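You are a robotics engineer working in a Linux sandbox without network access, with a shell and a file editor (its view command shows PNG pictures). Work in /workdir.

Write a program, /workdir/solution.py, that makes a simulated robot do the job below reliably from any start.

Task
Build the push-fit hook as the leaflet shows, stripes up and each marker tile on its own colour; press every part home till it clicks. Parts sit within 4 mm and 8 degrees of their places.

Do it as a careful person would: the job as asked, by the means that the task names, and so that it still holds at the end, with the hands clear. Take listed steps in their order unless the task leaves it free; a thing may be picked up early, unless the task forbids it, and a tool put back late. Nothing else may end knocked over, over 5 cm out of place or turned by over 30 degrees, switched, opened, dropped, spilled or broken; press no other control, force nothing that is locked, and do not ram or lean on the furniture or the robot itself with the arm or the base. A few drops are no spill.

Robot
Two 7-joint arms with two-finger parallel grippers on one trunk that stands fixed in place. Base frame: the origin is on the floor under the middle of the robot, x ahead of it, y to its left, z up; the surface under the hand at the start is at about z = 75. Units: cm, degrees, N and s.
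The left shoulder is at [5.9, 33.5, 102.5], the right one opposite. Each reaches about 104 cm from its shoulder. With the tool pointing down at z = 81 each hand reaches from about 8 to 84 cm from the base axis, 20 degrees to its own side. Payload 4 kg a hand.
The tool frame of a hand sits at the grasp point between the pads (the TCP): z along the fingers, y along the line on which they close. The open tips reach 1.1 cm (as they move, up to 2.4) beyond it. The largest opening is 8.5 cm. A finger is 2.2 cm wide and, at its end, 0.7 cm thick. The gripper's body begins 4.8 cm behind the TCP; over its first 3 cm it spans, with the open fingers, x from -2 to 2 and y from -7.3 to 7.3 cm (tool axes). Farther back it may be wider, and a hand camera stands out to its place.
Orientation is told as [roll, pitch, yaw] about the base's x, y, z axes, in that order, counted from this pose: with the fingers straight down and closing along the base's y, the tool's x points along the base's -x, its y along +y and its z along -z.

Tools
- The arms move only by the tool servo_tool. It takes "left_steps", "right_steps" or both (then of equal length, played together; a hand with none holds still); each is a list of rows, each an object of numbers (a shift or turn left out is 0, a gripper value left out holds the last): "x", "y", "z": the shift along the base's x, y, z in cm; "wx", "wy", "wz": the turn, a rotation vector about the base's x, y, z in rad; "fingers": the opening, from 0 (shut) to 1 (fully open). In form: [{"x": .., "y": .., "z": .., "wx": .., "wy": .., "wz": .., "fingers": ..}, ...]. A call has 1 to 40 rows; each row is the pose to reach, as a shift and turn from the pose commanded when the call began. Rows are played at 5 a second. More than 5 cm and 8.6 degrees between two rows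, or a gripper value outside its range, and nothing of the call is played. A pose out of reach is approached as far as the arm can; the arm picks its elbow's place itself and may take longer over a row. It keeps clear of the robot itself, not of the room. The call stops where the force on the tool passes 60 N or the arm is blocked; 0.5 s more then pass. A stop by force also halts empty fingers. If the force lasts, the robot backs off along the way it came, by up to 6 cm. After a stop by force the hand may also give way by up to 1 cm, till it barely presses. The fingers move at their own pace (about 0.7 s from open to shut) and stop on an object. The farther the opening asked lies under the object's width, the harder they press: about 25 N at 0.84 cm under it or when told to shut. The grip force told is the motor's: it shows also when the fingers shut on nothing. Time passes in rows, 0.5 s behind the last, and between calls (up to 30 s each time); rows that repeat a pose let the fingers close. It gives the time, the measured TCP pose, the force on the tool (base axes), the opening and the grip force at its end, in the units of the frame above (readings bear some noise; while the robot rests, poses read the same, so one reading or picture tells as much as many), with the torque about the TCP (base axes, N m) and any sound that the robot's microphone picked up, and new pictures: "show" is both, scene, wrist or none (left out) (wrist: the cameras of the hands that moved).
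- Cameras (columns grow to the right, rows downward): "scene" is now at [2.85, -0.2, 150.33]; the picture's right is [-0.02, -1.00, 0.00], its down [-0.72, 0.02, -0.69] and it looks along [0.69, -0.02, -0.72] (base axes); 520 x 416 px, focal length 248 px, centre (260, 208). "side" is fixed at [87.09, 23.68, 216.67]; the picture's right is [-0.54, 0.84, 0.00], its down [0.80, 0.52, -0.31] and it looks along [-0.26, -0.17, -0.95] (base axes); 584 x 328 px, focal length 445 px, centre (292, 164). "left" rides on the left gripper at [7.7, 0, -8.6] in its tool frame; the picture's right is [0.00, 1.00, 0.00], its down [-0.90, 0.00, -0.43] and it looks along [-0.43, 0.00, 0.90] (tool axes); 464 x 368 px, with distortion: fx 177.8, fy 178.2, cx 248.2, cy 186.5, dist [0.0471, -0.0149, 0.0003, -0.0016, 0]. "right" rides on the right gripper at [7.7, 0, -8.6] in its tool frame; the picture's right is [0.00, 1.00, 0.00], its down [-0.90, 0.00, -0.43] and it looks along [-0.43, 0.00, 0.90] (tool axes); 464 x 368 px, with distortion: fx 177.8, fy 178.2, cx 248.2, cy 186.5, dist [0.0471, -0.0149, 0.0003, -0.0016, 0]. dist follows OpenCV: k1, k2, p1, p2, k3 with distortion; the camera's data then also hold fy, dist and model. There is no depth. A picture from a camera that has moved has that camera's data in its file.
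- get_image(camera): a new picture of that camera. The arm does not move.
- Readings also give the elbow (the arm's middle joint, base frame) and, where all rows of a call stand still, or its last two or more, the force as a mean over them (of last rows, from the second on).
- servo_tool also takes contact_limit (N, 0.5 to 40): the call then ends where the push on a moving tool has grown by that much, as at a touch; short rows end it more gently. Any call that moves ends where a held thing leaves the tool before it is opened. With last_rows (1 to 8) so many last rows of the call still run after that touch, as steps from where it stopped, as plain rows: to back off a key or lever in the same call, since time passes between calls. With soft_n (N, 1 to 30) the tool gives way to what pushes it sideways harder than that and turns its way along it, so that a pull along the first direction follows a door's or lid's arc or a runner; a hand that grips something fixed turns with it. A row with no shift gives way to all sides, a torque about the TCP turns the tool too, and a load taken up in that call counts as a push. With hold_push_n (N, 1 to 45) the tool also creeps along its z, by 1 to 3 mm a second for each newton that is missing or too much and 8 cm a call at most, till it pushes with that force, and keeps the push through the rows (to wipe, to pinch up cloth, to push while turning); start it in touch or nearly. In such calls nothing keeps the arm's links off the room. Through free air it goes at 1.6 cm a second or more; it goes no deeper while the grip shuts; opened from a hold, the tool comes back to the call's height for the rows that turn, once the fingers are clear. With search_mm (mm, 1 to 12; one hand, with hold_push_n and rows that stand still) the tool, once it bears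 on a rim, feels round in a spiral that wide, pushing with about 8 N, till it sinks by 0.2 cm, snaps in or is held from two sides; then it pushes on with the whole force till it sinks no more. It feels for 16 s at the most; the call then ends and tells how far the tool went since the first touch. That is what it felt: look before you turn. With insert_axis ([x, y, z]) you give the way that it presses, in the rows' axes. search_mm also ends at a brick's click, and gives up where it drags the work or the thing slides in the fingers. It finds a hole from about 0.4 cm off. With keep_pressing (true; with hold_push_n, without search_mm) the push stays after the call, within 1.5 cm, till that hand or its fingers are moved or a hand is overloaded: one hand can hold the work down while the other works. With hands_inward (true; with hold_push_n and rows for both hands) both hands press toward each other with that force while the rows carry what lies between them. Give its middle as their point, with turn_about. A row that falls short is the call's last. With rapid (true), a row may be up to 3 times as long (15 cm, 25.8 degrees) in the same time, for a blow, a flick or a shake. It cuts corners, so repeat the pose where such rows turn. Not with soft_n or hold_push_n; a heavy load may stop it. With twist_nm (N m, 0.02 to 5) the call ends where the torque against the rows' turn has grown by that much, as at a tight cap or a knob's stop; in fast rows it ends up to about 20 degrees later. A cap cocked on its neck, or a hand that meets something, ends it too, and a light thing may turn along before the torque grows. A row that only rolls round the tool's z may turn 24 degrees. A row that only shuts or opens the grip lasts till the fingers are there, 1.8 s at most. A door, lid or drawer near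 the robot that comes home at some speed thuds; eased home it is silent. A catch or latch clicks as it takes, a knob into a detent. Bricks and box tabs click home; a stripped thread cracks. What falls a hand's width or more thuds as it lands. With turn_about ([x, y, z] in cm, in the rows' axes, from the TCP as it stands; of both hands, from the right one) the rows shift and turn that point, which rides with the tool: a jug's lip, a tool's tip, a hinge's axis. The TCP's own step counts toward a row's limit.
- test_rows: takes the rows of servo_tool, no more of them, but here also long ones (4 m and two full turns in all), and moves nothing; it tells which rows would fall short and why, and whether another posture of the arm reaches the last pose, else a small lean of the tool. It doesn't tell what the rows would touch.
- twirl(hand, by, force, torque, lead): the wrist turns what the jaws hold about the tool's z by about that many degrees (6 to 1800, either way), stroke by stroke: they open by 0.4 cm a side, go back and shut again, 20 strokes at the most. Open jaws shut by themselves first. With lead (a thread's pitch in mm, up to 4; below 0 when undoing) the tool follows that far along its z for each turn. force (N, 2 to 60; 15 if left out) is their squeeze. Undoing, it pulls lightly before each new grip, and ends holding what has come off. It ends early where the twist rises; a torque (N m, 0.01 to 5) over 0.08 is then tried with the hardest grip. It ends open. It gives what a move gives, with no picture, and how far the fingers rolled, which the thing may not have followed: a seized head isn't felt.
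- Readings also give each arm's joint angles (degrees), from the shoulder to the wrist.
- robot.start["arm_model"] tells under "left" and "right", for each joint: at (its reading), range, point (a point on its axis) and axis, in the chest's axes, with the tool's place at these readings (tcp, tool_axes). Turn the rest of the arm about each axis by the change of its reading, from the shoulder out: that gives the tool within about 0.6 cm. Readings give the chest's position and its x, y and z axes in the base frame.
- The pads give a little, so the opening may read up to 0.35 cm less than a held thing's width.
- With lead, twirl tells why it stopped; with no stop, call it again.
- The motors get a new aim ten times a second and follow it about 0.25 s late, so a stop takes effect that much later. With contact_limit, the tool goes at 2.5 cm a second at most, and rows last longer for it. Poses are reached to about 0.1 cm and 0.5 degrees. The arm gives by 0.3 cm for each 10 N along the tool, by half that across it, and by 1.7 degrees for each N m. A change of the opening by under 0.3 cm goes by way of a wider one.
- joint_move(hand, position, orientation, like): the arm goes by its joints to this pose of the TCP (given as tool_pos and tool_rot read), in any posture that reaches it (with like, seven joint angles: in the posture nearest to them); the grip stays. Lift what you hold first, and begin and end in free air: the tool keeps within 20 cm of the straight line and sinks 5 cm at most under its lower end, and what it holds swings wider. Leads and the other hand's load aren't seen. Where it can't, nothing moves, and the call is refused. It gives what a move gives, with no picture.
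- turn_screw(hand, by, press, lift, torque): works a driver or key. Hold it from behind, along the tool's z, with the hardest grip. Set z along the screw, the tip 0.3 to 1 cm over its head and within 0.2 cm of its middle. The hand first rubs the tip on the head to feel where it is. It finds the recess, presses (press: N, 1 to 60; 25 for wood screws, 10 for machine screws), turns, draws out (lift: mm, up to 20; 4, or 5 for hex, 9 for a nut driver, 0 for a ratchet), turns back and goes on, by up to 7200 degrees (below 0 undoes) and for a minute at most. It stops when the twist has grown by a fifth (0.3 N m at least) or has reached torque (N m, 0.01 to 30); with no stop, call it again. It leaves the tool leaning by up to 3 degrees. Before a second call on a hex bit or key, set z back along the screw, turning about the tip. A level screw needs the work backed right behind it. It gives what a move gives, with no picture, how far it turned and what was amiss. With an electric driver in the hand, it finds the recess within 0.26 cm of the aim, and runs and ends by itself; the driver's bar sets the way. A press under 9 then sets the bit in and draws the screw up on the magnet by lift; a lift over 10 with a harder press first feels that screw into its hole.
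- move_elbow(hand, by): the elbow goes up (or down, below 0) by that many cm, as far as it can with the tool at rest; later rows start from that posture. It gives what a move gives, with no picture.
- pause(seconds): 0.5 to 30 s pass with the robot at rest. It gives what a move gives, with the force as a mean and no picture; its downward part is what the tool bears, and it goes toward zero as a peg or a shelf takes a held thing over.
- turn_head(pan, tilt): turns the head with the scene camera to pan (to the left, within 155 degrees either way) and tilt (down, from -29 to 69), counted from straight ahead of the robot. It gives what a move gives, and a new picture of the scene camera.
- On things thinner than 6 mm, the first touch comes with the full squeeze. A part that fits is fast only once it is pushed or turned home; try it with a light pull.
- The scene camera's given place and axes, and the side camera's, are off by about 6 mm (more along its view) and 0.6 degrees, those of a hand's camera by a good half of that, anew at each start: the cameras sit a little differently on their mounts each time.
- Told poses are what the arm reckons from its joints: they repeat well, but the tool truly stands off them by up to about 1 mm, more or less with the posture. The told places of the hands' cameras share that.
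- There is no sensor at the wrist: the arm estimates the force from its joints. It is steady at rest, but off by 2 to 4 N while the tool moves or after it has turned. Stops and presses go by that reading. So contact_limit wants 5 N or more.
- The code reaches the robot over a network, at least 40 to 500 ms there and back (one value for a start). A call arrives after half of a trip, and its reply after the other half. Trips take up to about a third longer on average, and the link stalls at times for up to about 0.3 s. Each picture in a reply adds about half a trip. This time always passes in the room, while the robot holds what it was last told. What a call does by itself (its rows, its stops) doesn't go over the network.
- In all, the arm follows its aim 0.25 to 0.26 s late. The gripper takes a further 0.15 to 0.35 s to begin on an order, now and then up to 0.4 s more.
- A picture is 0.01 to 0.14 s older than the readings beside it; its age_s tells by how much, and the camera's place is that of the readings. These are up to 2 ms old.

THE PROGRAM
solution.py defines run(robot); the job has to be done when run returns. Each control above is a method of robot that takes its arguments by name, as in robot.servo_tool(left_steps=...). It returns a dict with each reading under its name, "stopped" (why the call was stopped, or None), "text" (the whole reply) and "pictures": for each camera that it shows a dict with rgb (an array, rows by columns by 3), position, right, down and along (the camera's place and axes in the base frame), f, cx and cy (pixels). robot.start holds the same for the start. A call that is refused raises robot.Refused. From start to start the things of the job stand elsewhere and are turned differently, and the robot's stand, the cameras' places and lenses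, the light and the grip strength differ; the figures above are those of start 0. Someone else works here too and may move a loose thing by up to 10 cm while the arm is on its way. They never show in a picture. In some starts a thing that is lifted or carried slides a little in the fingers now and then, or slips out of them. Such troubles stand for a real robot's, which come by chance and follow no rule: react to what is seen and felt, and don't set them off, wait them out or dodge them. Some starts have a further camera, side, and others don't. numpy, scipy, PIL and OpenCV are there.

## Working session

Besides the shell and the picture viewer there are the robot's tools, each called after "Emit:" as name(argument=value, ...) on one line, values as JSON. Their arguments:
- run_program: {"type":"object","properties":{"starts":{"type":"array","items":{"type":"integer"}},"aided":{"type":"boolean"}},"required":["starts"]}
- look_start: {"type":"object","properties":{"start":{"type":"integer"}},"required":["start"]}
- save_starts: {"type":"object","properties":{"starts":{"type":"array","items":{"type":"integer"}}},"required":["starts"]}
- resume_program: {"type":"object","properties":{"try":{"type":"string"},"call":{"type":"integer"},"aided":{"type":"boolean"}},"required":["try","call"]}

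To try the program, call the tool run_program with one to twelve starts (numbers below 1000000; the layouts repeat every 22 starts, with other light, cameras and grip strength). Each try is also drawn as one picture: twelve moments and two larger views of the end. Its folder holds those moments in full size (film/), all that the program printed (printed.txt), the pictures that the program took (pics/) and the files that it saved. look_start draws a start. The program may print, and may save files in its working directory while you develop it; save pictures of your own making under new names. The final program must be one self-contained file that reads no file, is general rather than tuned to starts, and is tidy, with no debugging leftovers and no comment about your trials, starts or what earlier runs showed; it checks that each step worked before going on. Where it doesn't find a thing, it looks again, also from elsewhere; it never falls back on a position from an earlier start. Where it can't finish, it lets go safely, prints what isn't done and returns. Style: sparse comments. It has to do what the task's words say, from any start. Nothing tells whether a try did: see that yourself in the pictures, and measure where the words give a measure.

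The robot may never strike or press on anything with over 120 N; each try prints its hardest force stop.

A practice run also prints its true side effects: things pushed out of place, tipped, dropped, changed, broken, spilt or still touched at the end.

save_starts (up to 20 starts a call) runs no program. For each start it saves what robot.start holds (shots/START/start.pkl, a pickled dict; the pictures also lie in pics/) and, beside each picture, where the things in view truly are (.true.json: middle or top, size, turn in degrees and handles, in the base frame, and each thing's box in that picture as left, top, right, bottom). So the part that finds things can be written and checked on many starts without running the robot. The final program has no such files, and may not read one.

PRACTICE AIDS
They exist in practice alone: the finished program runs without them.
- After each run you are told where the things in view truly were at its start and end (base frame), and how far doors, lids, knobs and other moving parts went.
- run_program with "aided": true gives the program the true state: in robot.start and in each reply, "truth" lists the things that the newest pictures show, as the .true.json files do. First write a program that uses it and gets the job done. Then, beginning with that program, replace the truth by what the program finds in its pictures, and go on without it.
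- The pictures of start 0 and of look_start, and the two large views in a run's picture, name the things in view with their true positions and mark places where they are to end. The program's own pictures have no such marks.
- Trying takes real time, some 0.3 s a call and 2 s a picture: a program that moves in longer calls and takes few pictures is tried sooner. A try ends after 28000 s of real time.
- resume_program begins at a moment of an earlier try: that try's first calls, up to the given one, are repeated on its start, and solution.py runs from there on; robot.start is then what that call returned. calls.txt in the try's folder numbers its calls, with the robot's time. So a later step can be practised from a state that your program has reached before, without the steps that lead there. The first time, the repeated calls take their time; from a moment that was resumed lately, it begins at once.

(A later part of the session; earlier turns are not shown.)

Emit:
run_program(starts=[36,38,40,41,42], aided=true)

```text
start 36: the program ran to its end; ended at 2030 s after 1047 calls; force stops 0; side effects: none; picture: runs/015_start36/film.png
truly, at the start (base frame, cm): tool handle middle [65.4, -8.7, 76.4], turned -106.0 degrees; orange striped tube middle [77.7, 40.6, 76.8], turned -103.0 degrees; red tee middle [78.1, -29.7, 77.5], turned -88.0 degrees; purple striped tube middle [77.2, 34.2, 76.8], turned -103.0 degrees; green elbow middle [78.6, -41.8, 77.5], turned -88.0 degrees; teal striped tube middle [76.8, 27.7, 76.8], turned -103.0 degrees; blue tee middle [68.6, -30.0, 77.5], turned -88.0 degrees; black elbow middle [69.1, -42.1, 76.8], turned -88.0 degrees; yellow striped tube middle [65.0, 30.4, 76.8], turned -103.0 degrees; orange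 tip middle [66.0, 36.7, 76.8], turned -103.0 degrees; grey end cap middle [66.3, 43.2, 76.8], turned -103.0 degrees; red marker tile middle [55.4, -41.9, 76.2], turned 116.0 degrees; green marker tile middle [56.8, -34.8, 76.0], turned -177.0 degrees; blue marker tile middle [59.7, -20.0, 76.2], turned 168.0 degrees; fittings tray middle [71.3, -36.5, 75.9], turned -88.0 degrees
truly, at the end (base frame, cm): tool handle middle [64.8, 12.1, 76.4], turned 96.0 degrees; orange striped tube middle [65.7, 3.4, 76.4], turned 6.0 degrees; red tee middle [66.4, -3.6, 77.1], turned 6.0 degrees; purple striped tube middle [67.1, -9.7, 76.4], turned 6.0 degrees; green elbow middle [66.6, -15.7, 77.1], turned 6.0 degrees; teal striped tube middle [62.5, -17.9, 76.4], turned -84.0 degrees; blue tee middle [57.5, -18.5, 77.1], turned -84.0 degrees; black elbow middle [52.9, -17.8, 76.4], turned -84.0 degrees; yellow striped tube middle [50.7, -14.5, 76.4], turned -174.0 degrees; orange tip middle [50.4, -11.0, 76.4], turned -175.0 degrees; grey end cap middle [64.3, 17.0, 76.4], turned -174.0 degrees; red marker tile middle [66.4, -3.5, 79.2], turned 6.0 degrees; green marker tile middle [67.9, -17.4, 79.2], turned 6.0 degrees; blue marker tile middle [57.6, -18.5, 79.2], turned -84.0 degrees; fittings tray middle [71.3, -36.5, 75.9], turned -88.0 degrees; tube tray middle [71.8, 35.4, 75.6], turned -103.0 degrees
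truly, parts that move: table scale tare button slides from 0 (shut) to 2 (open) mm: -0 at the start, -0 to -0 on the way, -0 at the end
orange tube: the right fingers are 0.0 cm apart instead of 2.8
orange tube: the left fingers are 0.0 cm apart instead of 2.8
red tee: the right fingers are 0.0 cm apart instead of 2.8
green elbow: the right fingers are 0.0 cm apart instead of 5.0
yellow tube: the left fingers are 0.0 cm apart instead of 2.8
orange tip: the left fingers are 0.0 cm apart instead of 2.8
green tile: the right fingers are 0.0 cm apart instead of 2.8
red tile: the right fingers are 0.0 cm apart instead of 2.8
calls 1047 clock 2030 cpu 180 wall 3080

start 38: the program ran to its end; ended at 1850 s after 973 calls; force stops 0; side effects: none; picture: runs/015_start38/film.png
truly, at the start (base frame, cm): tool handle middle [54.0, -0.5, 76.4], turned -170.0 degrees; orange striped tube middle [63.9, 39.5, 76.8], turned -112.0 degrees; red tee middle [63.3, -32.5, 77.5], turned -93.0 degrees; purple striped tube middle [62.5, 33.2, 76.8], turned -112.0 degrees; green elbow middle [62.8, -44.6, 77.5], turned -93.0 degrees; teal striped tube middle [61.0, 26.9, 76.8], turned -112.0 degrees; blue tee middle [53.8, -32.0, 77.5], turned -93.0 degrees; black elbow middle [53.3, -44.1, 76.8], turned -93.0 degrees; yellow striped tube middle [49.8, 31.4, 76.8], turned -112.0 degrees; orange tip middle [51.8, 37.5, 76.8], turned -112.0 degrees; grey end cap middle [53.1, 43.9, 76.8], turned -112.0 degrees; red marker tile middle [38.4, -15.5, 76.2], turned -14.0 degrees; green marker tile middle [33.5, -10.2, 76.2], turned 117.0 degrees; blue marker tile middle [53.3, -22.6, 76.2], turned -21.0 degrees; tube tray middle [57.3, 35.3, 75.6], turned -112.0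 degrees; table scale tare button middle [59.4, 57.0, 76.9], slid to -0.0 (shut 0.0, open 0.2)
truly, at the end (base frame, cm): tool handle middle [49.3, 14.1, 76.4], turned 121.0 degrees; orange striped tube middle [53.9, 6.6, 76.4], turned 31.0 degrees; red tee middle [57.5, 0.5, 77.1], turned 31.0 degrees; purple striped tube middle [60.6, -4.7, 76.4], turned 31.0 degrees; green elbow middle [62.7, -10.4, 77.1], turned 31.0 degrees; teal striped tube middle [60.0, -14.1, 76.4], turned -59.0 degrees; blue tee middle [55.6, -16.7, 77.1], turned -59.0 degrees; black elbow middle [51.2, -18.1, 76.4], turned -59.0 degrees; yellow striped tube middle [47.8, -16.0, 76.4], turned -149.0 degrees; orange tip middle [46.1, -13.0, 76.4], turned -150.0 degrees; grey end cap middle [46.8, 18.3, 76.4], turned -149.0 degrees; red marker tile middle [57.4, 0.6, 79.2], turned 31.0 degrees; green marker tile middle [64.6, -11.4, 79.2], turned 31.0 degrees; blue marker tile middle [55.7, -16.7, 79.2], turned -59.0 degrees; fittings tray middle [56.0, -38.8, 75.9], turned -93.0 degrees; tube tray middle [57.3, 35.3, 75.6], turned -112.0 degrees
truly, parts that move: table scale tare button slides from 0 (shut) to 2 (open) mm: -0 at the start, -0 to -0 on the way, -0 at the end; test lamp switch turns from -7 (shut) to 7 (open) degrees: 7 at the start, 7 to 7 on the way, 7 at the end
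orange tube: the right fingers are 0.0 cm apart instead of 2.8
orange tube: the right fingers are 0.0 cm apart instead of 2.8
purple tube: the left fingers are 0.0 cm apart instead of 2.8
green elbow: the right fingers are 0.0 cm apart instead of 2.8
teal tube: the left fingers are 0.0 cm apart instead of 2.8
blue tee: the right fingers are 0.0 cm apart instead of 2.8
black elbow: the right fingers are 0.0 cm apart instead of 2.8
yellow tube: the left fingers are 0.0 cm apart instead of 2.8
calls 973 clock 1850 cpu 192 wall 2829

start 40: the program ran to its end; ended at 2585 s after 1188 calls; force stops 0; side effects: hook tile red on the floor; picture: runs/015_start40/film.png
truly, at the start (base frame, cm): tool handle middle [39.3, -39.4, 76.4], turned -68.0 degrees; orange striped tube middle [62.5, 31.5, 76.8], turned -98.0 degrees; red tee middle [63.0, -40.4, 77.5], turned -90.0 degrees; purple striped tube middle [62.6, 25.0, 76.8], turned -98.0 degrees; green elbow middle [63.1, -52.5, 77.5], turned -90.0 degrees; teal striped tube middle [62.7, 18.5, 76.8], turned -98.0 degrees; blue tee middle [53.5, -40.4, 77.5], turned -90.0 degrees; black elbow middle [53.6, -52.5, 76.8], turned -90.0 degrees; yellow striped tube middle [50.8, 20.1, 76.8], turned -98.0 degrees; orange tip middle [51.2, 26.5, 76.8], turned -98.0 degrees; grey end cap middle [50.9, 33.0, 76.8], turned -98.0 degrees; red marker tile middle [41.7, -8.2, 76.2], turned -137.0 degrees; green marker tile middle [44.1, -17.3, 76.2], turned 2.0 degrees; blue marker tile middle [45.1, -27.5, 76.2], turned 71.0 degrees; tube tray middle [57.1, 25.7, 75.6], turned -98.0 degrees; fittings tray middle [56.0, -47.0, 75.9], turned -90.0 degrees
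truly, at the end (base frame, cm): tool handle middle [61.4, 1.5, 76.4], turned 85.0 degrees; orange striped tube middle [60.7, -7.2, 76.4], turned -5.0 degrees; red tee middle [60.0, -14.3, 77.1], turned -5.0 degrees; purple striped tube middle [59.5, -20.3, 76.4], turned -5.0 degrees; green elbow middle [57.8, -26.2, 77.1], turned -5.0 degrees; teal striped tube middle [53.4, -27.6, 76.4], turned -95.0 degrees; blue tee middle [48.4, -27.1, 77.1], turned -95.0 degrees; black elbow middle [44.0, -25.6, 76.4], turned -95.0 degrees; yellow striped tube middle [42.5, -22.0, 76.4], turned 175.0 degrees; orange tip middle [42.8, -18.5, 76.4], turned 174.0 degrees; grey end cap middle [61.9, 6.4, 76.4], turned 175.0 degrees; red marker tile middle [-1.5, -27.5, 1.4], turned 89.0 degrees; green marker tile middle [58.8, -28.1, 79.2], turned -5.0 degrees; blue marker tile middle [48.5, -27.1, 79.2], turned -95.0 degrees; fittings tray middle [56.0, -47.0, 75.9], turned -90.0 degrees; table scale tare button middle [59.4, 47.0, 76.9], slid to -0.0 (shut 0.0, open 0.2)
truly, parts that move: table scale tare button slides from 0 (shut) to 2 (open) mm: -0 at the start, -0 to -0 on the way, -0 at the end
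orange tube: the right fingers are 0.0 cm apart instead of 2.8
orange tube: the left fingers are 0.0 cm apart instead of 2.8
purple tube: the left fingers are 0.0 cm apart instead of 2.8
yellow tube: the left fingers are 0.0 cm apart instead of 2.8
grey cap: the left fingers are 0.0 cm apart instead of 2.8
red tile: the red tile was not found
red tile: the red tile was not found
red tile: the red tile was not found
red tile: the red tile was not found
red tile: the red tile was not found
red tile: the red tile was not found
Not fitted: red tile
calls 1188 clock 2585 cpu 440 wall 4153

start 41: the program ran to its end; ended at 2477 s after 1249 calls; force stops 0; side effects: none; picture: runs/015_start41/film.png
truly, at the start (base frame, cm): tool handle middle [48.0, -13.0, 76.4], turned 76.0 degrees; orange striped tube middle [67.9, 32.5, 76.8], turned -102.0 degrees; red tee middle [68.0, -32.9, 77.5], turned -88.0 degrees; purple striped tube middle [67.5, 26.0, 76.8], turned -102.0 degrees; green elbow middle [68.5, -45.0, 77.5], turned -88.0 degrees; teal striped tube middle [67.1, 19.5, 76.8], turned -102.0 degrees; blue tee middle [58.5, -33.2, 77.5], turned -88.0 degrees; black elbow middle [59.0, -45.2, 76.8], turned -88.0 degrees; yellow striped tube middle [55.3, 22.1, 76.8], turned -102.0 degrees; orange tip middle [56.2, 28.5, 76.8], turned -102.0 degrees; grey end cap middle [56.5, 35.0, 76.8], turned -102.0 degrees; red marker tile middle [54.5, -10.0, 76.2], turned -157.0 degrees; green marker tile middle [42.2, -22.7, 76.2], turned 66.0 degrees; blue marker tile middle [47.7, -57.5, 76.2], turned -143.0 degrees; fittings tray middle [61.2, -39.7, 75.9], turned -88.0 degrees; tube tray middle [62.1, 27.2, 75.6], turned -102.0 degrees
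truly, at the end (base frame, cm): tool handle middle [45.4, 12.5, 76.4], turned 120.0 degrees; orange striped tube middle [49.7, 4.8, 76.4], turned 30.0 degrees; red tee middle [53.2, -1.3, 77.1], turned 30.0 degrees; purple striped tube middle [56.2, -6.6, 76.4], turned 30.0 degrees; green elbow middle [58.2, -12.3, 77.1], turned 30.0 degrees; teal striped tube middle [55.4, -16.0, 76.4], turned -60.0 degrees; blue tee middle [51.0, -18.5, 77.1], turned -60.0 degrees; black elbow middle [46.5, -19.8, 76.4], turned -60.0 degrees; yellow striped tube middle [43.2, -17.6, 76.4], turned -150.0 degrees; orange tip middle [41.5, -14.5, 76.4], turned -151.0 degrees; grey end cap middle [42.9, 16.7, 76.4], turned -150.0 degrees; red marker tile middle [53.2, -1.2, 79.2], turned 30.0 degrees; green marker tile middle [60.1, -13.3, 79.2], turned 30.0 degrees; blue marker tile middle [51.1, -18.4, 79.2], turned -60.0 degrees; fittings tray middle [61.2, -39.7, 75.9], turned -88.0 degrees; tube tray middle [62.1, 27.2, 75.6], turned -102.0 degrees
truly, parts that move: table scale tare button slides from 0 (shut) to 2 (open) mm: -0 at the start, -0 to -0 on the way, -0 at the end
orange tube: the right fingers are 0.0 cm apart instead of 2.8
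orange tube: the right fingers are 0.0 cm apart instead of 2.8
red tee: the right fingers are 0.0 cm apart instead of 2.8
purple tube: the left fingers are 0.0 cm apart instead of 2.8
green elbow: the right fingers are 0.0 cm apart instead of 2.8
teal tube: the left fingers are 0.0 cm apart instead of 2.8
blue tee: the right fingers are 0.0 cm apart instead of 2.8
black elbow: the right fingers are 0.0 cm apart instead of 2.8
blue tile: the right fingers are 0.0 cm apart instead of 2.8
calls 1249 clock 2476 cpu 294 wall 3761

start 42: the program ran to its end; ended at 2196 s after 1118 calls; force stops 0; side effects: none; picture: runs/015_start42/film.png
truly, at the start (base frame, cm): tool handle middle [52.2, -10.2, 76.4], turned -140.0 degrees; orange striped tube middle [60.3, 35.8, 76.8], turned -83.0 degrees; red tee middle [63.0, -35.4, 77.5], turned -90.0 degrees; purple striped tube middle [62.0, 29.6, 76.8], turned -83.0 degrees; green elbow middle [63.1, -47.5, 77.5], turned -90.0 degrees; teal striped tube middle [63.8, 23.4, 76.8], turned -83.0 degrees; blue tee middle [53.5, -35.4, 77.5], turned -90.0 degrees; black elbow middle [53.6, -47.5, 76.8], turned -90.0 degrees; yellow striped tube middle [51.9, 21.9, 76.8], turned -83.0 degrees; orange tip middle [50.6, 28.2, 76.8], turned -83.0 degrees; grey end cap middle [48.7, 34.4, 76.8], turned -83.0 degrees; red marker tile middle [34.8, -39.7, 76.2], turned 101.0 degrees; green marker tile middle [35.9, -48.6, 76.2], turned -90.0 degrees; blue marker tile middle [41.1, -21.5, 76.2], turned -106.0 degrees; fittings tray middle [56.0, -42.0, 75.9], turned -90.0 degrees; tube tray middle [56.5, 28.9, 75.6], turned -83.0 degrees
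truly, at the end (base frame, cm): tool handle middle [65.5, 5.9, 76.4], turned 75.0 degrees; orange striped tube middle [63.2, -2.5, 76.4], turned -15.0 degrees; red tee middle [61.4, -9.4, 77.1], turned -15.0 degrees; purple striped tube middle [59.8, -15.2, 76.4], turned -15.0 degrees; green elbow middle [57.2, -20.7, 77.1], turned -15.0 degrees; teal striped tube middle [52.6, -21.4, 76.4], turned -105.0 degrees; blue tee middle [47.7, -20.1, 77.1], turned -105.0 degrees; black elbow middle [43.6, -17.8, 76.4], turned -105.0 degrees; yellow striped tube middle [42.8, -14.0, 76.4], turned 165.0 degrees; orange tip middle [43.7, -10.6, 76.4], turned 165.0 degrees; grey end cap middle [66.7, 10.7, 76.4], turned 165.0 degrees; red marker tile middle [61.4, -9.3, 79.2], turned -14.0 degrees; green marker tile middle [57.8, -22.8, 79.2], turned -15.0 degrees; blue marker tile middle [47.8, -20.1, 79.2], turned -105.0 degrees; fittings tray middle [56.0, -42.0, 75.9], turned -90.0 degrees; table scale tare button middle [59.4, 52.0, 76.9], slid to -0.0 (shut 0.0, open 0.2)
truly, parts that move: table scale tare button slides from 0 (shut) to 2 (open) mm: -0 at the start, -0 to -0 on the way, -0 at the end
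orange tube: the right fingers are 0.0 cm apart instead of 2.8
orange tube: the left fingers are 0.0 cm apart instead of 2.8
orange tube: the left fingers are 0.0 cm apart instead of 2.8
purple tube: the left fingers are 0.0 cm apart instead of 2.8
yellow tube: the left fingers are 0.0 cm apart instead of 2.8
orange tip: the left fingers are 0.0 cm apart instead of 2.8
grey cap: the left fingers are 0.0 cm apart instead of 2.8
green tile: the right fingers are 0.0 cm apart instead of 2.8
green tile: it is not known which way the marker is turned
red tile: the right fingers are 0.0 cm apart instead of 2.8
calls 1118 clock 2196 cpu 200 wall 3296
```

```bash
cd /workdir && ls runs | tail -20 && cat runs/015_start40/out.txt | head -150
```

```text
013_start26
013_start27
013_start28
013_start29
013_start30
013_start32
013_start33
013_start34
014_start35
014_start36
014_start38
014_start39
014_start40
014_start41
014_start42
015_start36
015_start38
015_start40
015_start41
015_start42
[25 42s] calibrated left [0.88 0.87 0.87 0.85 0.82] [ 0.31 -0.01  0.23]
[25 42s] calibrated right [0.83 0.83 0.8 ] [ 0.1  -0.1   0.26]
[25 42s] sighting blue tile blue 0.82 (45.2 -27.6 76.8 y71 p0 r-0) ERR [ 0.09 -0.06 -0.  ] y179.7 t0/0
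[25 42s] sighting green tile green 0.77 (44.2 -17.3 76.8 y3 p0 r-0) ERR [ 0.11 -0.04 -0.  ] y-89.5 t0/0
[25 42s] sighting red tile red 0.86 (41.8 -8.2 76.8 y43 p0 r0) ERR [ 0.08  0.   -0.  ] y89.7 t0/0
[25 42s] sighting handle black 0.82 (41.3 -44.1 76.4 y-68 p0 r-0) ERR [ 0.07 -0.04 -0.  ] y0.2 t0/0
[25 42s] sighting black elbow black 0.81 (54.8 -53.7 76.8 y-0 p-0 r0) ERR [ 0.02 -0.11 -0.  ] y-0.2 t0/90
[25 42s] sighting grey cap grey 0.64 (50.7 33.1 76.8 y-8 p-0 r0) ERR [-0.08  0.04  0.  ] y0.2 t0/90
[25 42s] ===== orange tube
[25 42s] site (63.0 7.0 76.4 y80 p0 r0)
[33 68s] inspected blue tile 0.85 (45.2 -27.5 76.8 y71 p0 r-0) ERR [ 0.06 -0.02  0.  ] y-180.0 t0/0
[33 68s] carry blue tile right (45.2 -27.5 78.1 y-19 p-0 r0) (67.0 -29.0 78.1 y-60 p-0 r0)
[35 74s] tracked blue tile 0.89 [0.02 0.  ] ERR [ 0.04 -0.01  0.  ] y0.0 t0/0
[40 83s] in hand blue tile [0.77 0.8 ] [ 0.04 -0.03  0.07] 0.10 ERR [ 0.03 -0.02  0.07] y0.4 t0/0
[42 88s] set down 0.17
[52 102s] inspected green tile 0.85 (44.2 -17.3 76.8 y3 p0 r-0) ERR [ 0.08 -0.   -0.  ] y-89.4 t0/0
[52 102s] carry green tile right (44.2 -17.3 78.1 y3 p-0 r-0) (50.0 -6.0 78.1 y-0 p0 r0)
[54 107s] tracked green tile 0.86 [0.02 0.02] ERR [ 0.07  0.02 -0.  ] y0.6 t0/0
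[59 115s] TEST DROP green tile 4 6
[59 119s] SETBACK orange tube the right fingers are 0.0 cm apart instead of 2.8
[86 157s] inspected orange tube 0.80 (66.1 31.0 76.8 y-8 p-0 r-0) ERR [-0.15 -0.   -0.  ] y0.2 t0/90
[93 167s] inspected green tile 0.72 (48.3 -9.3 76.4 y39 p0 r90) ERR [0.07 0.01 0.  ] y-23.0 t90/90
[93 167s] ===== orange tube
[93 167s] site (62.0 7.0 76.4 y85 p0 r0)
[93 167s] carry handle right (39.2 -38.9 77.7 y112 p0 r0) (61.5 1.5 77.7 y-95 p0 r0)
[96 183s] tracked handle 0.88 [0.07 0.  ] ERR [ 0.08 -0.05 -0.  ] y0.3 t0/0
[101 196s] in hand handle [0.89 0.92] [ 0.12 -0.    0.02] -0.24 ERR [0.13 0.05 0.08] y-0.4 t0/0
[103 202s] set down 0.23
[105 205s] carry orange tube left (62.5 31.5 78.1 y172 p-0 r0) (60.6 -9.4 77.7 y-95 p0 r0)
[111 222s] tracked orange tube 0.80 [0.13 0.08] ERR [-0.27  0.03 -0.  ] y0.3 t0/90
[116 229s] TEST DROP orange tube 4 15
[116 233s] SETBACK orange tube the left fingers are 0.0 cm apart instead of 2.8
[154 295s] inspected orange tube 0.67 (64.5 9.7 76.4 y-88 p0 r-90) ERR [-0.15  0.05 -0.  ] y3.5 t90/90
[154 295s] ===== orange tube
[154 295s] carry orange tube left (57.5 9.6 78.1 y-179 p-30 r-0) (48.2 4.7 77.5 y45 p60 r0)
[158 313s] tracked orange tube 0.64 [0.14 0.  ] ERR [-0.3   0.06 -0.  ] y-1.2 t90/90
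[163 327s] in hand orange tube [0.43 0.46] [ 0.02  0.08 -0.12] 0.10 ERR [-0.02  0.07 -0.18] y-179.8 t90/180
[165 335s] set down 0.08
[175 349s] inspected orange tube 0.60 (47.0 3.4 84.5 y-45 p90 r-0) ERR [-0.1   0.06  0.03] y0.4 t90/180
[181 375s] rolls [0.61 0.42 0.49 0.49]
[181 375s] carry orange tube right (45.9 4.5 81.8 y-45 p-60 r-0) (60.4 -8.4 78.1 y85 p30 r-0)
[187 390s] tracked orange tube 0.82 [0.15 0.73] ERR [0.08 0.1  0.03] y-0.7 t90/180
[192 405s] in hand orange tube [0.77 0.8 ] [ 0.02  0.05 -0.03] -1.60 ERR [ 0.02 -0.07  0.11] y0.4 t1/90
[194 411s] set down 0.41
[202 421s] inspected orange tube 0.77 (60.8 -5.5 76.4 y85 p0 r0) ERR [0.12 0.   0.  ] y0.3 t0/90
[202 421s] join left (61.6 5.6 77.7 y-95 p0 r0) (60.3 -11.4 77.7 y85 p-0 r0)
[207 444s] tracked handle 0.91 [0.04 0.25] ERR [-0.12  0.04  0.  ] y0.1 t0/0
[212 457s] tracked orange tube 0.82 [0.03 0.06] ERR [0.09 0.02 0.  ] y0.2 t0/90
[212 457s] tracked handle 0.67 [0.03 0.46] ERR [-0.09  0.06  0.  ] y0.5 t0/0
[215 462s] gripped 0.66 [0.02 0.1  0.  ] ERR [0.05 0.   0.  ] y-0.2 t0/90
[215 462s] host 0.60 [ 0.09 -0.15  0.  ] ERR [0.07 0.14 0.  ] y0.5 t0/0
[217 466s] advance 1.80 [-0.63  0.03  0.01] False -0.32 1.64
[218 468s]   * servo_tool None snap
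[218 468s] advance 1.63 [-0.17  0.02 -0.02] True -7.91 9.06
[219 469s] advance -0.70 [-0.16  0.03 -0.03] True -2.36 5.85
[223 474s] tracked handle 0.90 [0.2  0.17] ERR [-0.07  0.04  0.  ] y0.4 t0/0
[223 474s] ===== red tee
[223 474s] carry red tee right (62.9 -40.5 78.1 y179 p0 r0) (59.7 -16.7 77.7 y-95 p-0 r-0)
[229 491s] tracked red tee 0.67 [0.07 0.56] ERR [ 0.02 -0.08  0.  ] y-0.3 t0/90
[234 502s] in hand red tee [0.57 0.6 ] [ 0.17 -0.03 -0.  ] 0.72 ERR [0.09 0.01 0.07] y-0.1 t1/90
[236 508s]   * servo_tool stopped in row 16 (right hand): the force on the tool changed by as much as was asked; the commanded pose now lies on the row's line, as far along as the tool got None
[236 508s] set down 0.26
[238 512s] join left (61.4 3.5 77.7 y-95 p0 r0) (59.6 -18.3 77.7 y-95 p-0 r-0)
[243 522s] tracked handle 0.88 [0.01 0.04] ERR [-0.07  0.05 -0.  ] y0.3 t0/0
[248 532s] tracked red tee 0.78 [0.06 0.06] ERR [0.1  0.03 0.  ] y0.4 t0/90
[248 532s] tracked handle 0.65 [0.05 0.8 ] ERR [ 0.05  0.05 -0.  ] y0.1 t0/0
[251 538s] gripped 0.62 [-0.01  0.01  0.  ] ERR [ 0.16 -0.09  0.  ] y0.5 t0/90
[251 538s] host 0.87 [-0.02 -0.03 -0.  ] ERR [ 0.08 -0.02 -0.  ] y0.1 t0/90
[253 541s] advance 1.80 [-0.57  0.02  0.  ] False -0.82 -1.18
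[254 543s]   * servo_tool None snap
[254 543s] advance 1.57 [-0.08 -0.   -0.02] True -8.25 5.00
[255 545s] advance -0.70 [-0.08  0.02  0.01] True -2.07 2.34
[259 549s] tracked handle 0.88 [0.09 0.6 ] ERR [-0.15  0.09 -0.  ] y-0.5 t0/0
[259 549s] ===== purple tube
[259 549s] carry purple tube left (63.0 24.9 78.4 y172 p-15 r-0) (59.3 -21.9 78.0 y-94 p-15 r-0)
[265 566s] tracked purple tube 0.76 [0.05 0.08] ERR [-0.12  0.07 -0.  ] y0.2 t0/90
[270 573s] TEST DROP purple tube 5 16
[270 578s] SETBACK purple tube the left fingers are 0.0 cm apart instead of 2.8
[296 628s] inspected purple tube 0.16 (59.6 -0.1 76.4 y89 p-0 r-90) ERR [ -3.18 -12.07  -0.  ] y6.2 t90/90
[296 628s] sighting purple tube grey 0.63 (62.6 12.3 76.4 y39 p-0 r-90) ERR [-0.14  0.04 -0.  ] y-44.3 t90/90
[302 659s] inspected purple tube 0.79 (62.7 12.3 76.4 y-74 p0 r-90) ERR [-0.1   0.06  0.  ] y-157.1 t90/90
[302 659s] ===== purple tube
[302 659s] carry purple tube left (56.7 12.2 78.0 y-179 p0 r-0) (45.7 4.8 78.0 y135 p0 r0)
[306 675s] tracked purple tube 0.67 [0.06 0.16] ERR [-0.16  0.04  0.  ] y-160.6 t90/90
[311 685s] in hand purple tube [0.77 0.8 ] [-0.03  0.04  0.07] 0.19 ERR [-0.17  0.12  0.03] y-46.7 t90/90
[313 693s] set down 0.14
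[321 703s] inspected purple tube 0.66 (50.0 0.5 76.4 y23 p0 r90) ERR [-0.12  0.07 -0.  ] y-22.1 t90/90
[321 703s] carry purple tube right (49.1 1.4 77.8 y-45 p45 r-0) (47.0 3.5 81.2 y-45 p-45 r-0)
[326 720s] tracked purple tube 0.79 [0.22 0.15] ERR [ 0.1   0.05 -0.  ] y-21.4 t90/90
[331 732s] in hand purple tube [0.64 0.67] [ 0.14  0.04 -0.19] -0.91 ERR [ 0.01  0.19 -0.  ] y179.3 t90/180
[333 737s] set down 0.21
[343 751s] inspected purple tube 0.60 (48.1 2.5 82.5 y-134 p90 r0) ERR [ 0.16 -0.   -6.57] y-0.2 t90/180
[347 772s] rolls [0.6  0.45 0.5  0.5 ]
[347 772s] carry purple tube left (49.0 3.5 81.2 y-135 p-45 r-0) (59.6 -21.0 77.8 y86 p45 r0)
[352 785s] tracked purple tube 0.69 [0.21 0.11] ERR [-0.05  0.04 -6.57] y-0.9 t90/180
[357 798s] in hand purple tube [0.79 0.82] [-0.11  0.08 -0.08] -1.03 ERR [-0.11  0.18 -0.02] y0.3 t1/90
[359 804s] set down 0.24
[370 822s] inspected purple tube 0.81 (59.9 -20.0 76.4 y86 p-0 r-0) ERR [ 0.13 -0.07  0.  ] y0.3 t0/90
[370 822s] join left (61.2 2.6 77.7 y86 p-0 r0) (59.7 -23.7 77.7 y-94 p-0 r0)
[373 829s] tracked handle 0.94 [0.07 0.65] ERR [-0.04  0.11 -0.  ] y-0.5 t0/0
[379 840s] tracked purple tube 0.76 [0.08 0.08] ERR [ 0.13 -0.15  0.  ] y0.2 t0/90
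[379 840s] tracked handle 0.65 [0.09 0.77] ERR [-0.06  0.1  -0.  ] y0.3 t0/0
[382 846s] gripped 0.68 [-0.06  0.03  0.  ] ERR [ 0.09 -0.12  0.  ] y0.2 t0/90
[382 846s] host 0.82 [-0.08 -0.02  0.  ] ERR [ 0.12  0.03 -0.  ] y0.3 t0/90
[384 850s] advance 1.80 [-0.63  0.02  0.02] False 0.98 0.25
[385 851s]   * servo_tool None snap
[385 851s] advance 1.63 [-0.12  0.09  0.01] True -9.31 6.44
[386 853s] advance -0.70 [-0.11  0.06  0.01] True -1.47 3.41
[390 858s] tracked handle 0.93 [0.09 0.81] ERR [-0.09  0.1  -0.  ] y-0.5 t0/0
[390 858s] ===== green elbow
[390 858s] carry green elbow right (61.4 -50.9 78.1 y-90 p0 r0) (55.7 -30.0 77.7 y-5 p0 r0)
[396 871s] tracked green elbow 0.72 [0.04 0.25] ERR [ 0.01 -0.13  0.  ] y0.1 t0/90
[401 882s] in hand green elbow [0.73 0.76] [ 0.15  0.05 -0.01] 0.18 ERR [0.04 0.05 0.05] y-0.6 t0/90
[403 890s]   * servo_tool stopped in row 24 (right hand): the force on the tool changed by as much as was asked; the commanded pose now lies on the row's line, as far along as the tool got None
[403 890s] set down 0.50
[405 893s] join left (60.6 -4.4 77.7 y85 p-0 r0) (57.4 -30.5 77.4 y-95 p0 r-0)
[408 899s] tracked handle 0.87 [0.03 0.04] ERR [-0.08  0.13  0.  ] y-0.5 t0/0
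[414 913s] tracked green elbow 0.81 [0.19 0.13] ERR [ 0.17 -0.03 -0.  ] y-0.7 t0/90
[414 913s] tracked handle 0.61 [0.12 0.65] ERR [-0.14  0.14  0.  ] y0.1 t0/0
[417 919s] gripped 0.70 [0.03 0.01 0.  ] ERR [ 0.11 -0.03  0.  ] y-0.6 t0/90
[417 919s] host 0.86 [-0.11 -0.03  0.  ] ERR [0.1  0.01 0.  ] y0.1 t0/90
[419 922s] advance 1.80 [-0.62 -0.05  0.01] False -0.09 1.71
[420 924s]   * servo_tool None snap
[420 924s] advance 1.62 [-0.08  0.02 -0.02] True -7.91 8.15
[421 926s] advance -0.70 [-0.11  0.02  0.  ] True -1.30 3.92
[425 930s] tracked handle 0.88 [0.08 0.53] ERR [-0.15  0.08  0.  ] y-0.5 t0/0
[425 930s] ===== teal tube
[425 930s] carry teal tube left (62.5 18.5 78.4 y-8 p-15 r0) (50.4 -26.8 78.0 y-5 p-15 r-0)
[431 944s] tracked teal tube 0.81 [0.06 0.27] ERR [-0.12  0.04  0.  ] y-0.2 t0/90
[436 956s] in hand teal tube [0.65 0.68] [-0.01  0.09  0.19] -0.27 ERR [-0.09  0.13 -0.06] y0.4 t0/90
[438 962s] set down 0.08
[440 965s] join left (59.5 -17.5 78.1 y85 p30 r0) (49.6 -26.7 77.7 y-5 p0 r-0)
[445 974s] tracked handle 0.83 [0.02 0.02] ERR [-0.15  0.09  0.  ] y-0.5 t0/0
[450 986s] tracked teal tube 0.77 [0.16 0.08] ERR [0.04 0.05 0.  ] y-0.6 t0/90
[450 986s] tracked handle 0.69 [0.02 0.02] ERR [-0.06  0.07  0.  ] y-0.5 t0/0
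[453 992s] gripped 0.73 [0.   0.08 0.  ] ERR [0.03 0.04 0.  ] y-0.5 t0/90
[453 992s] host 0.54 [-0.11 -0.15  0.  ] ERR [0.12 0.   0.  ] y-0.5 t0/90
[455 995s] advance 1.80 [-0.54 -0.03  0.  ] False -0.61 0.27
[456 997s]   * servo_tool None snap
[456 997s] advance 1.54 [-0.08  0.02 -0.01] True -5.19 5.56
[457 998s] advance -0.70 [-0.1   0.01 -0.02] True -1.69 3.53
[461 1003s] tracked handle 0.82 [0.24 0.05] ERR [-0.06 -0.    0.  ] y-0.5 t0/0
[461 1003s] ===== blue tee
[461 1003s] carry blue tee right (53.4 -40.4 78.1 y179 p0 r-0) (45.3 -26.5 77.7 y175 p-0 r0)
[467 1022s] tracked blue tee 0.69 [0.01 0.31] ERR [ 0.05 -0.06 -0.  ] y-0.2 t0/90
[472 1032s] in hand blue tee [0.55 0.58] [ 0.03 -0.01 -0.04] 0.34 ERR [ 0.07 -0.04  0.06] y-0.2 t0/90
[474 1037s] set down 0.18
[476 1041s] join right (54.0 -27.1 78.0 y175 p-15 r-0) (43.6 -26.3 78.1 y-5 p-30 r-0)
[478 1043s] tracked handle 0.76 [0.28 0.02] ERR [ 0.18 -0.13  0.  ] y-0.5 t0/0
[483 1056s] tracked blue tee 0.83 [0.31 0.05] ERR [-0.14  0.07  0.  ] y0.4 t0/90
```

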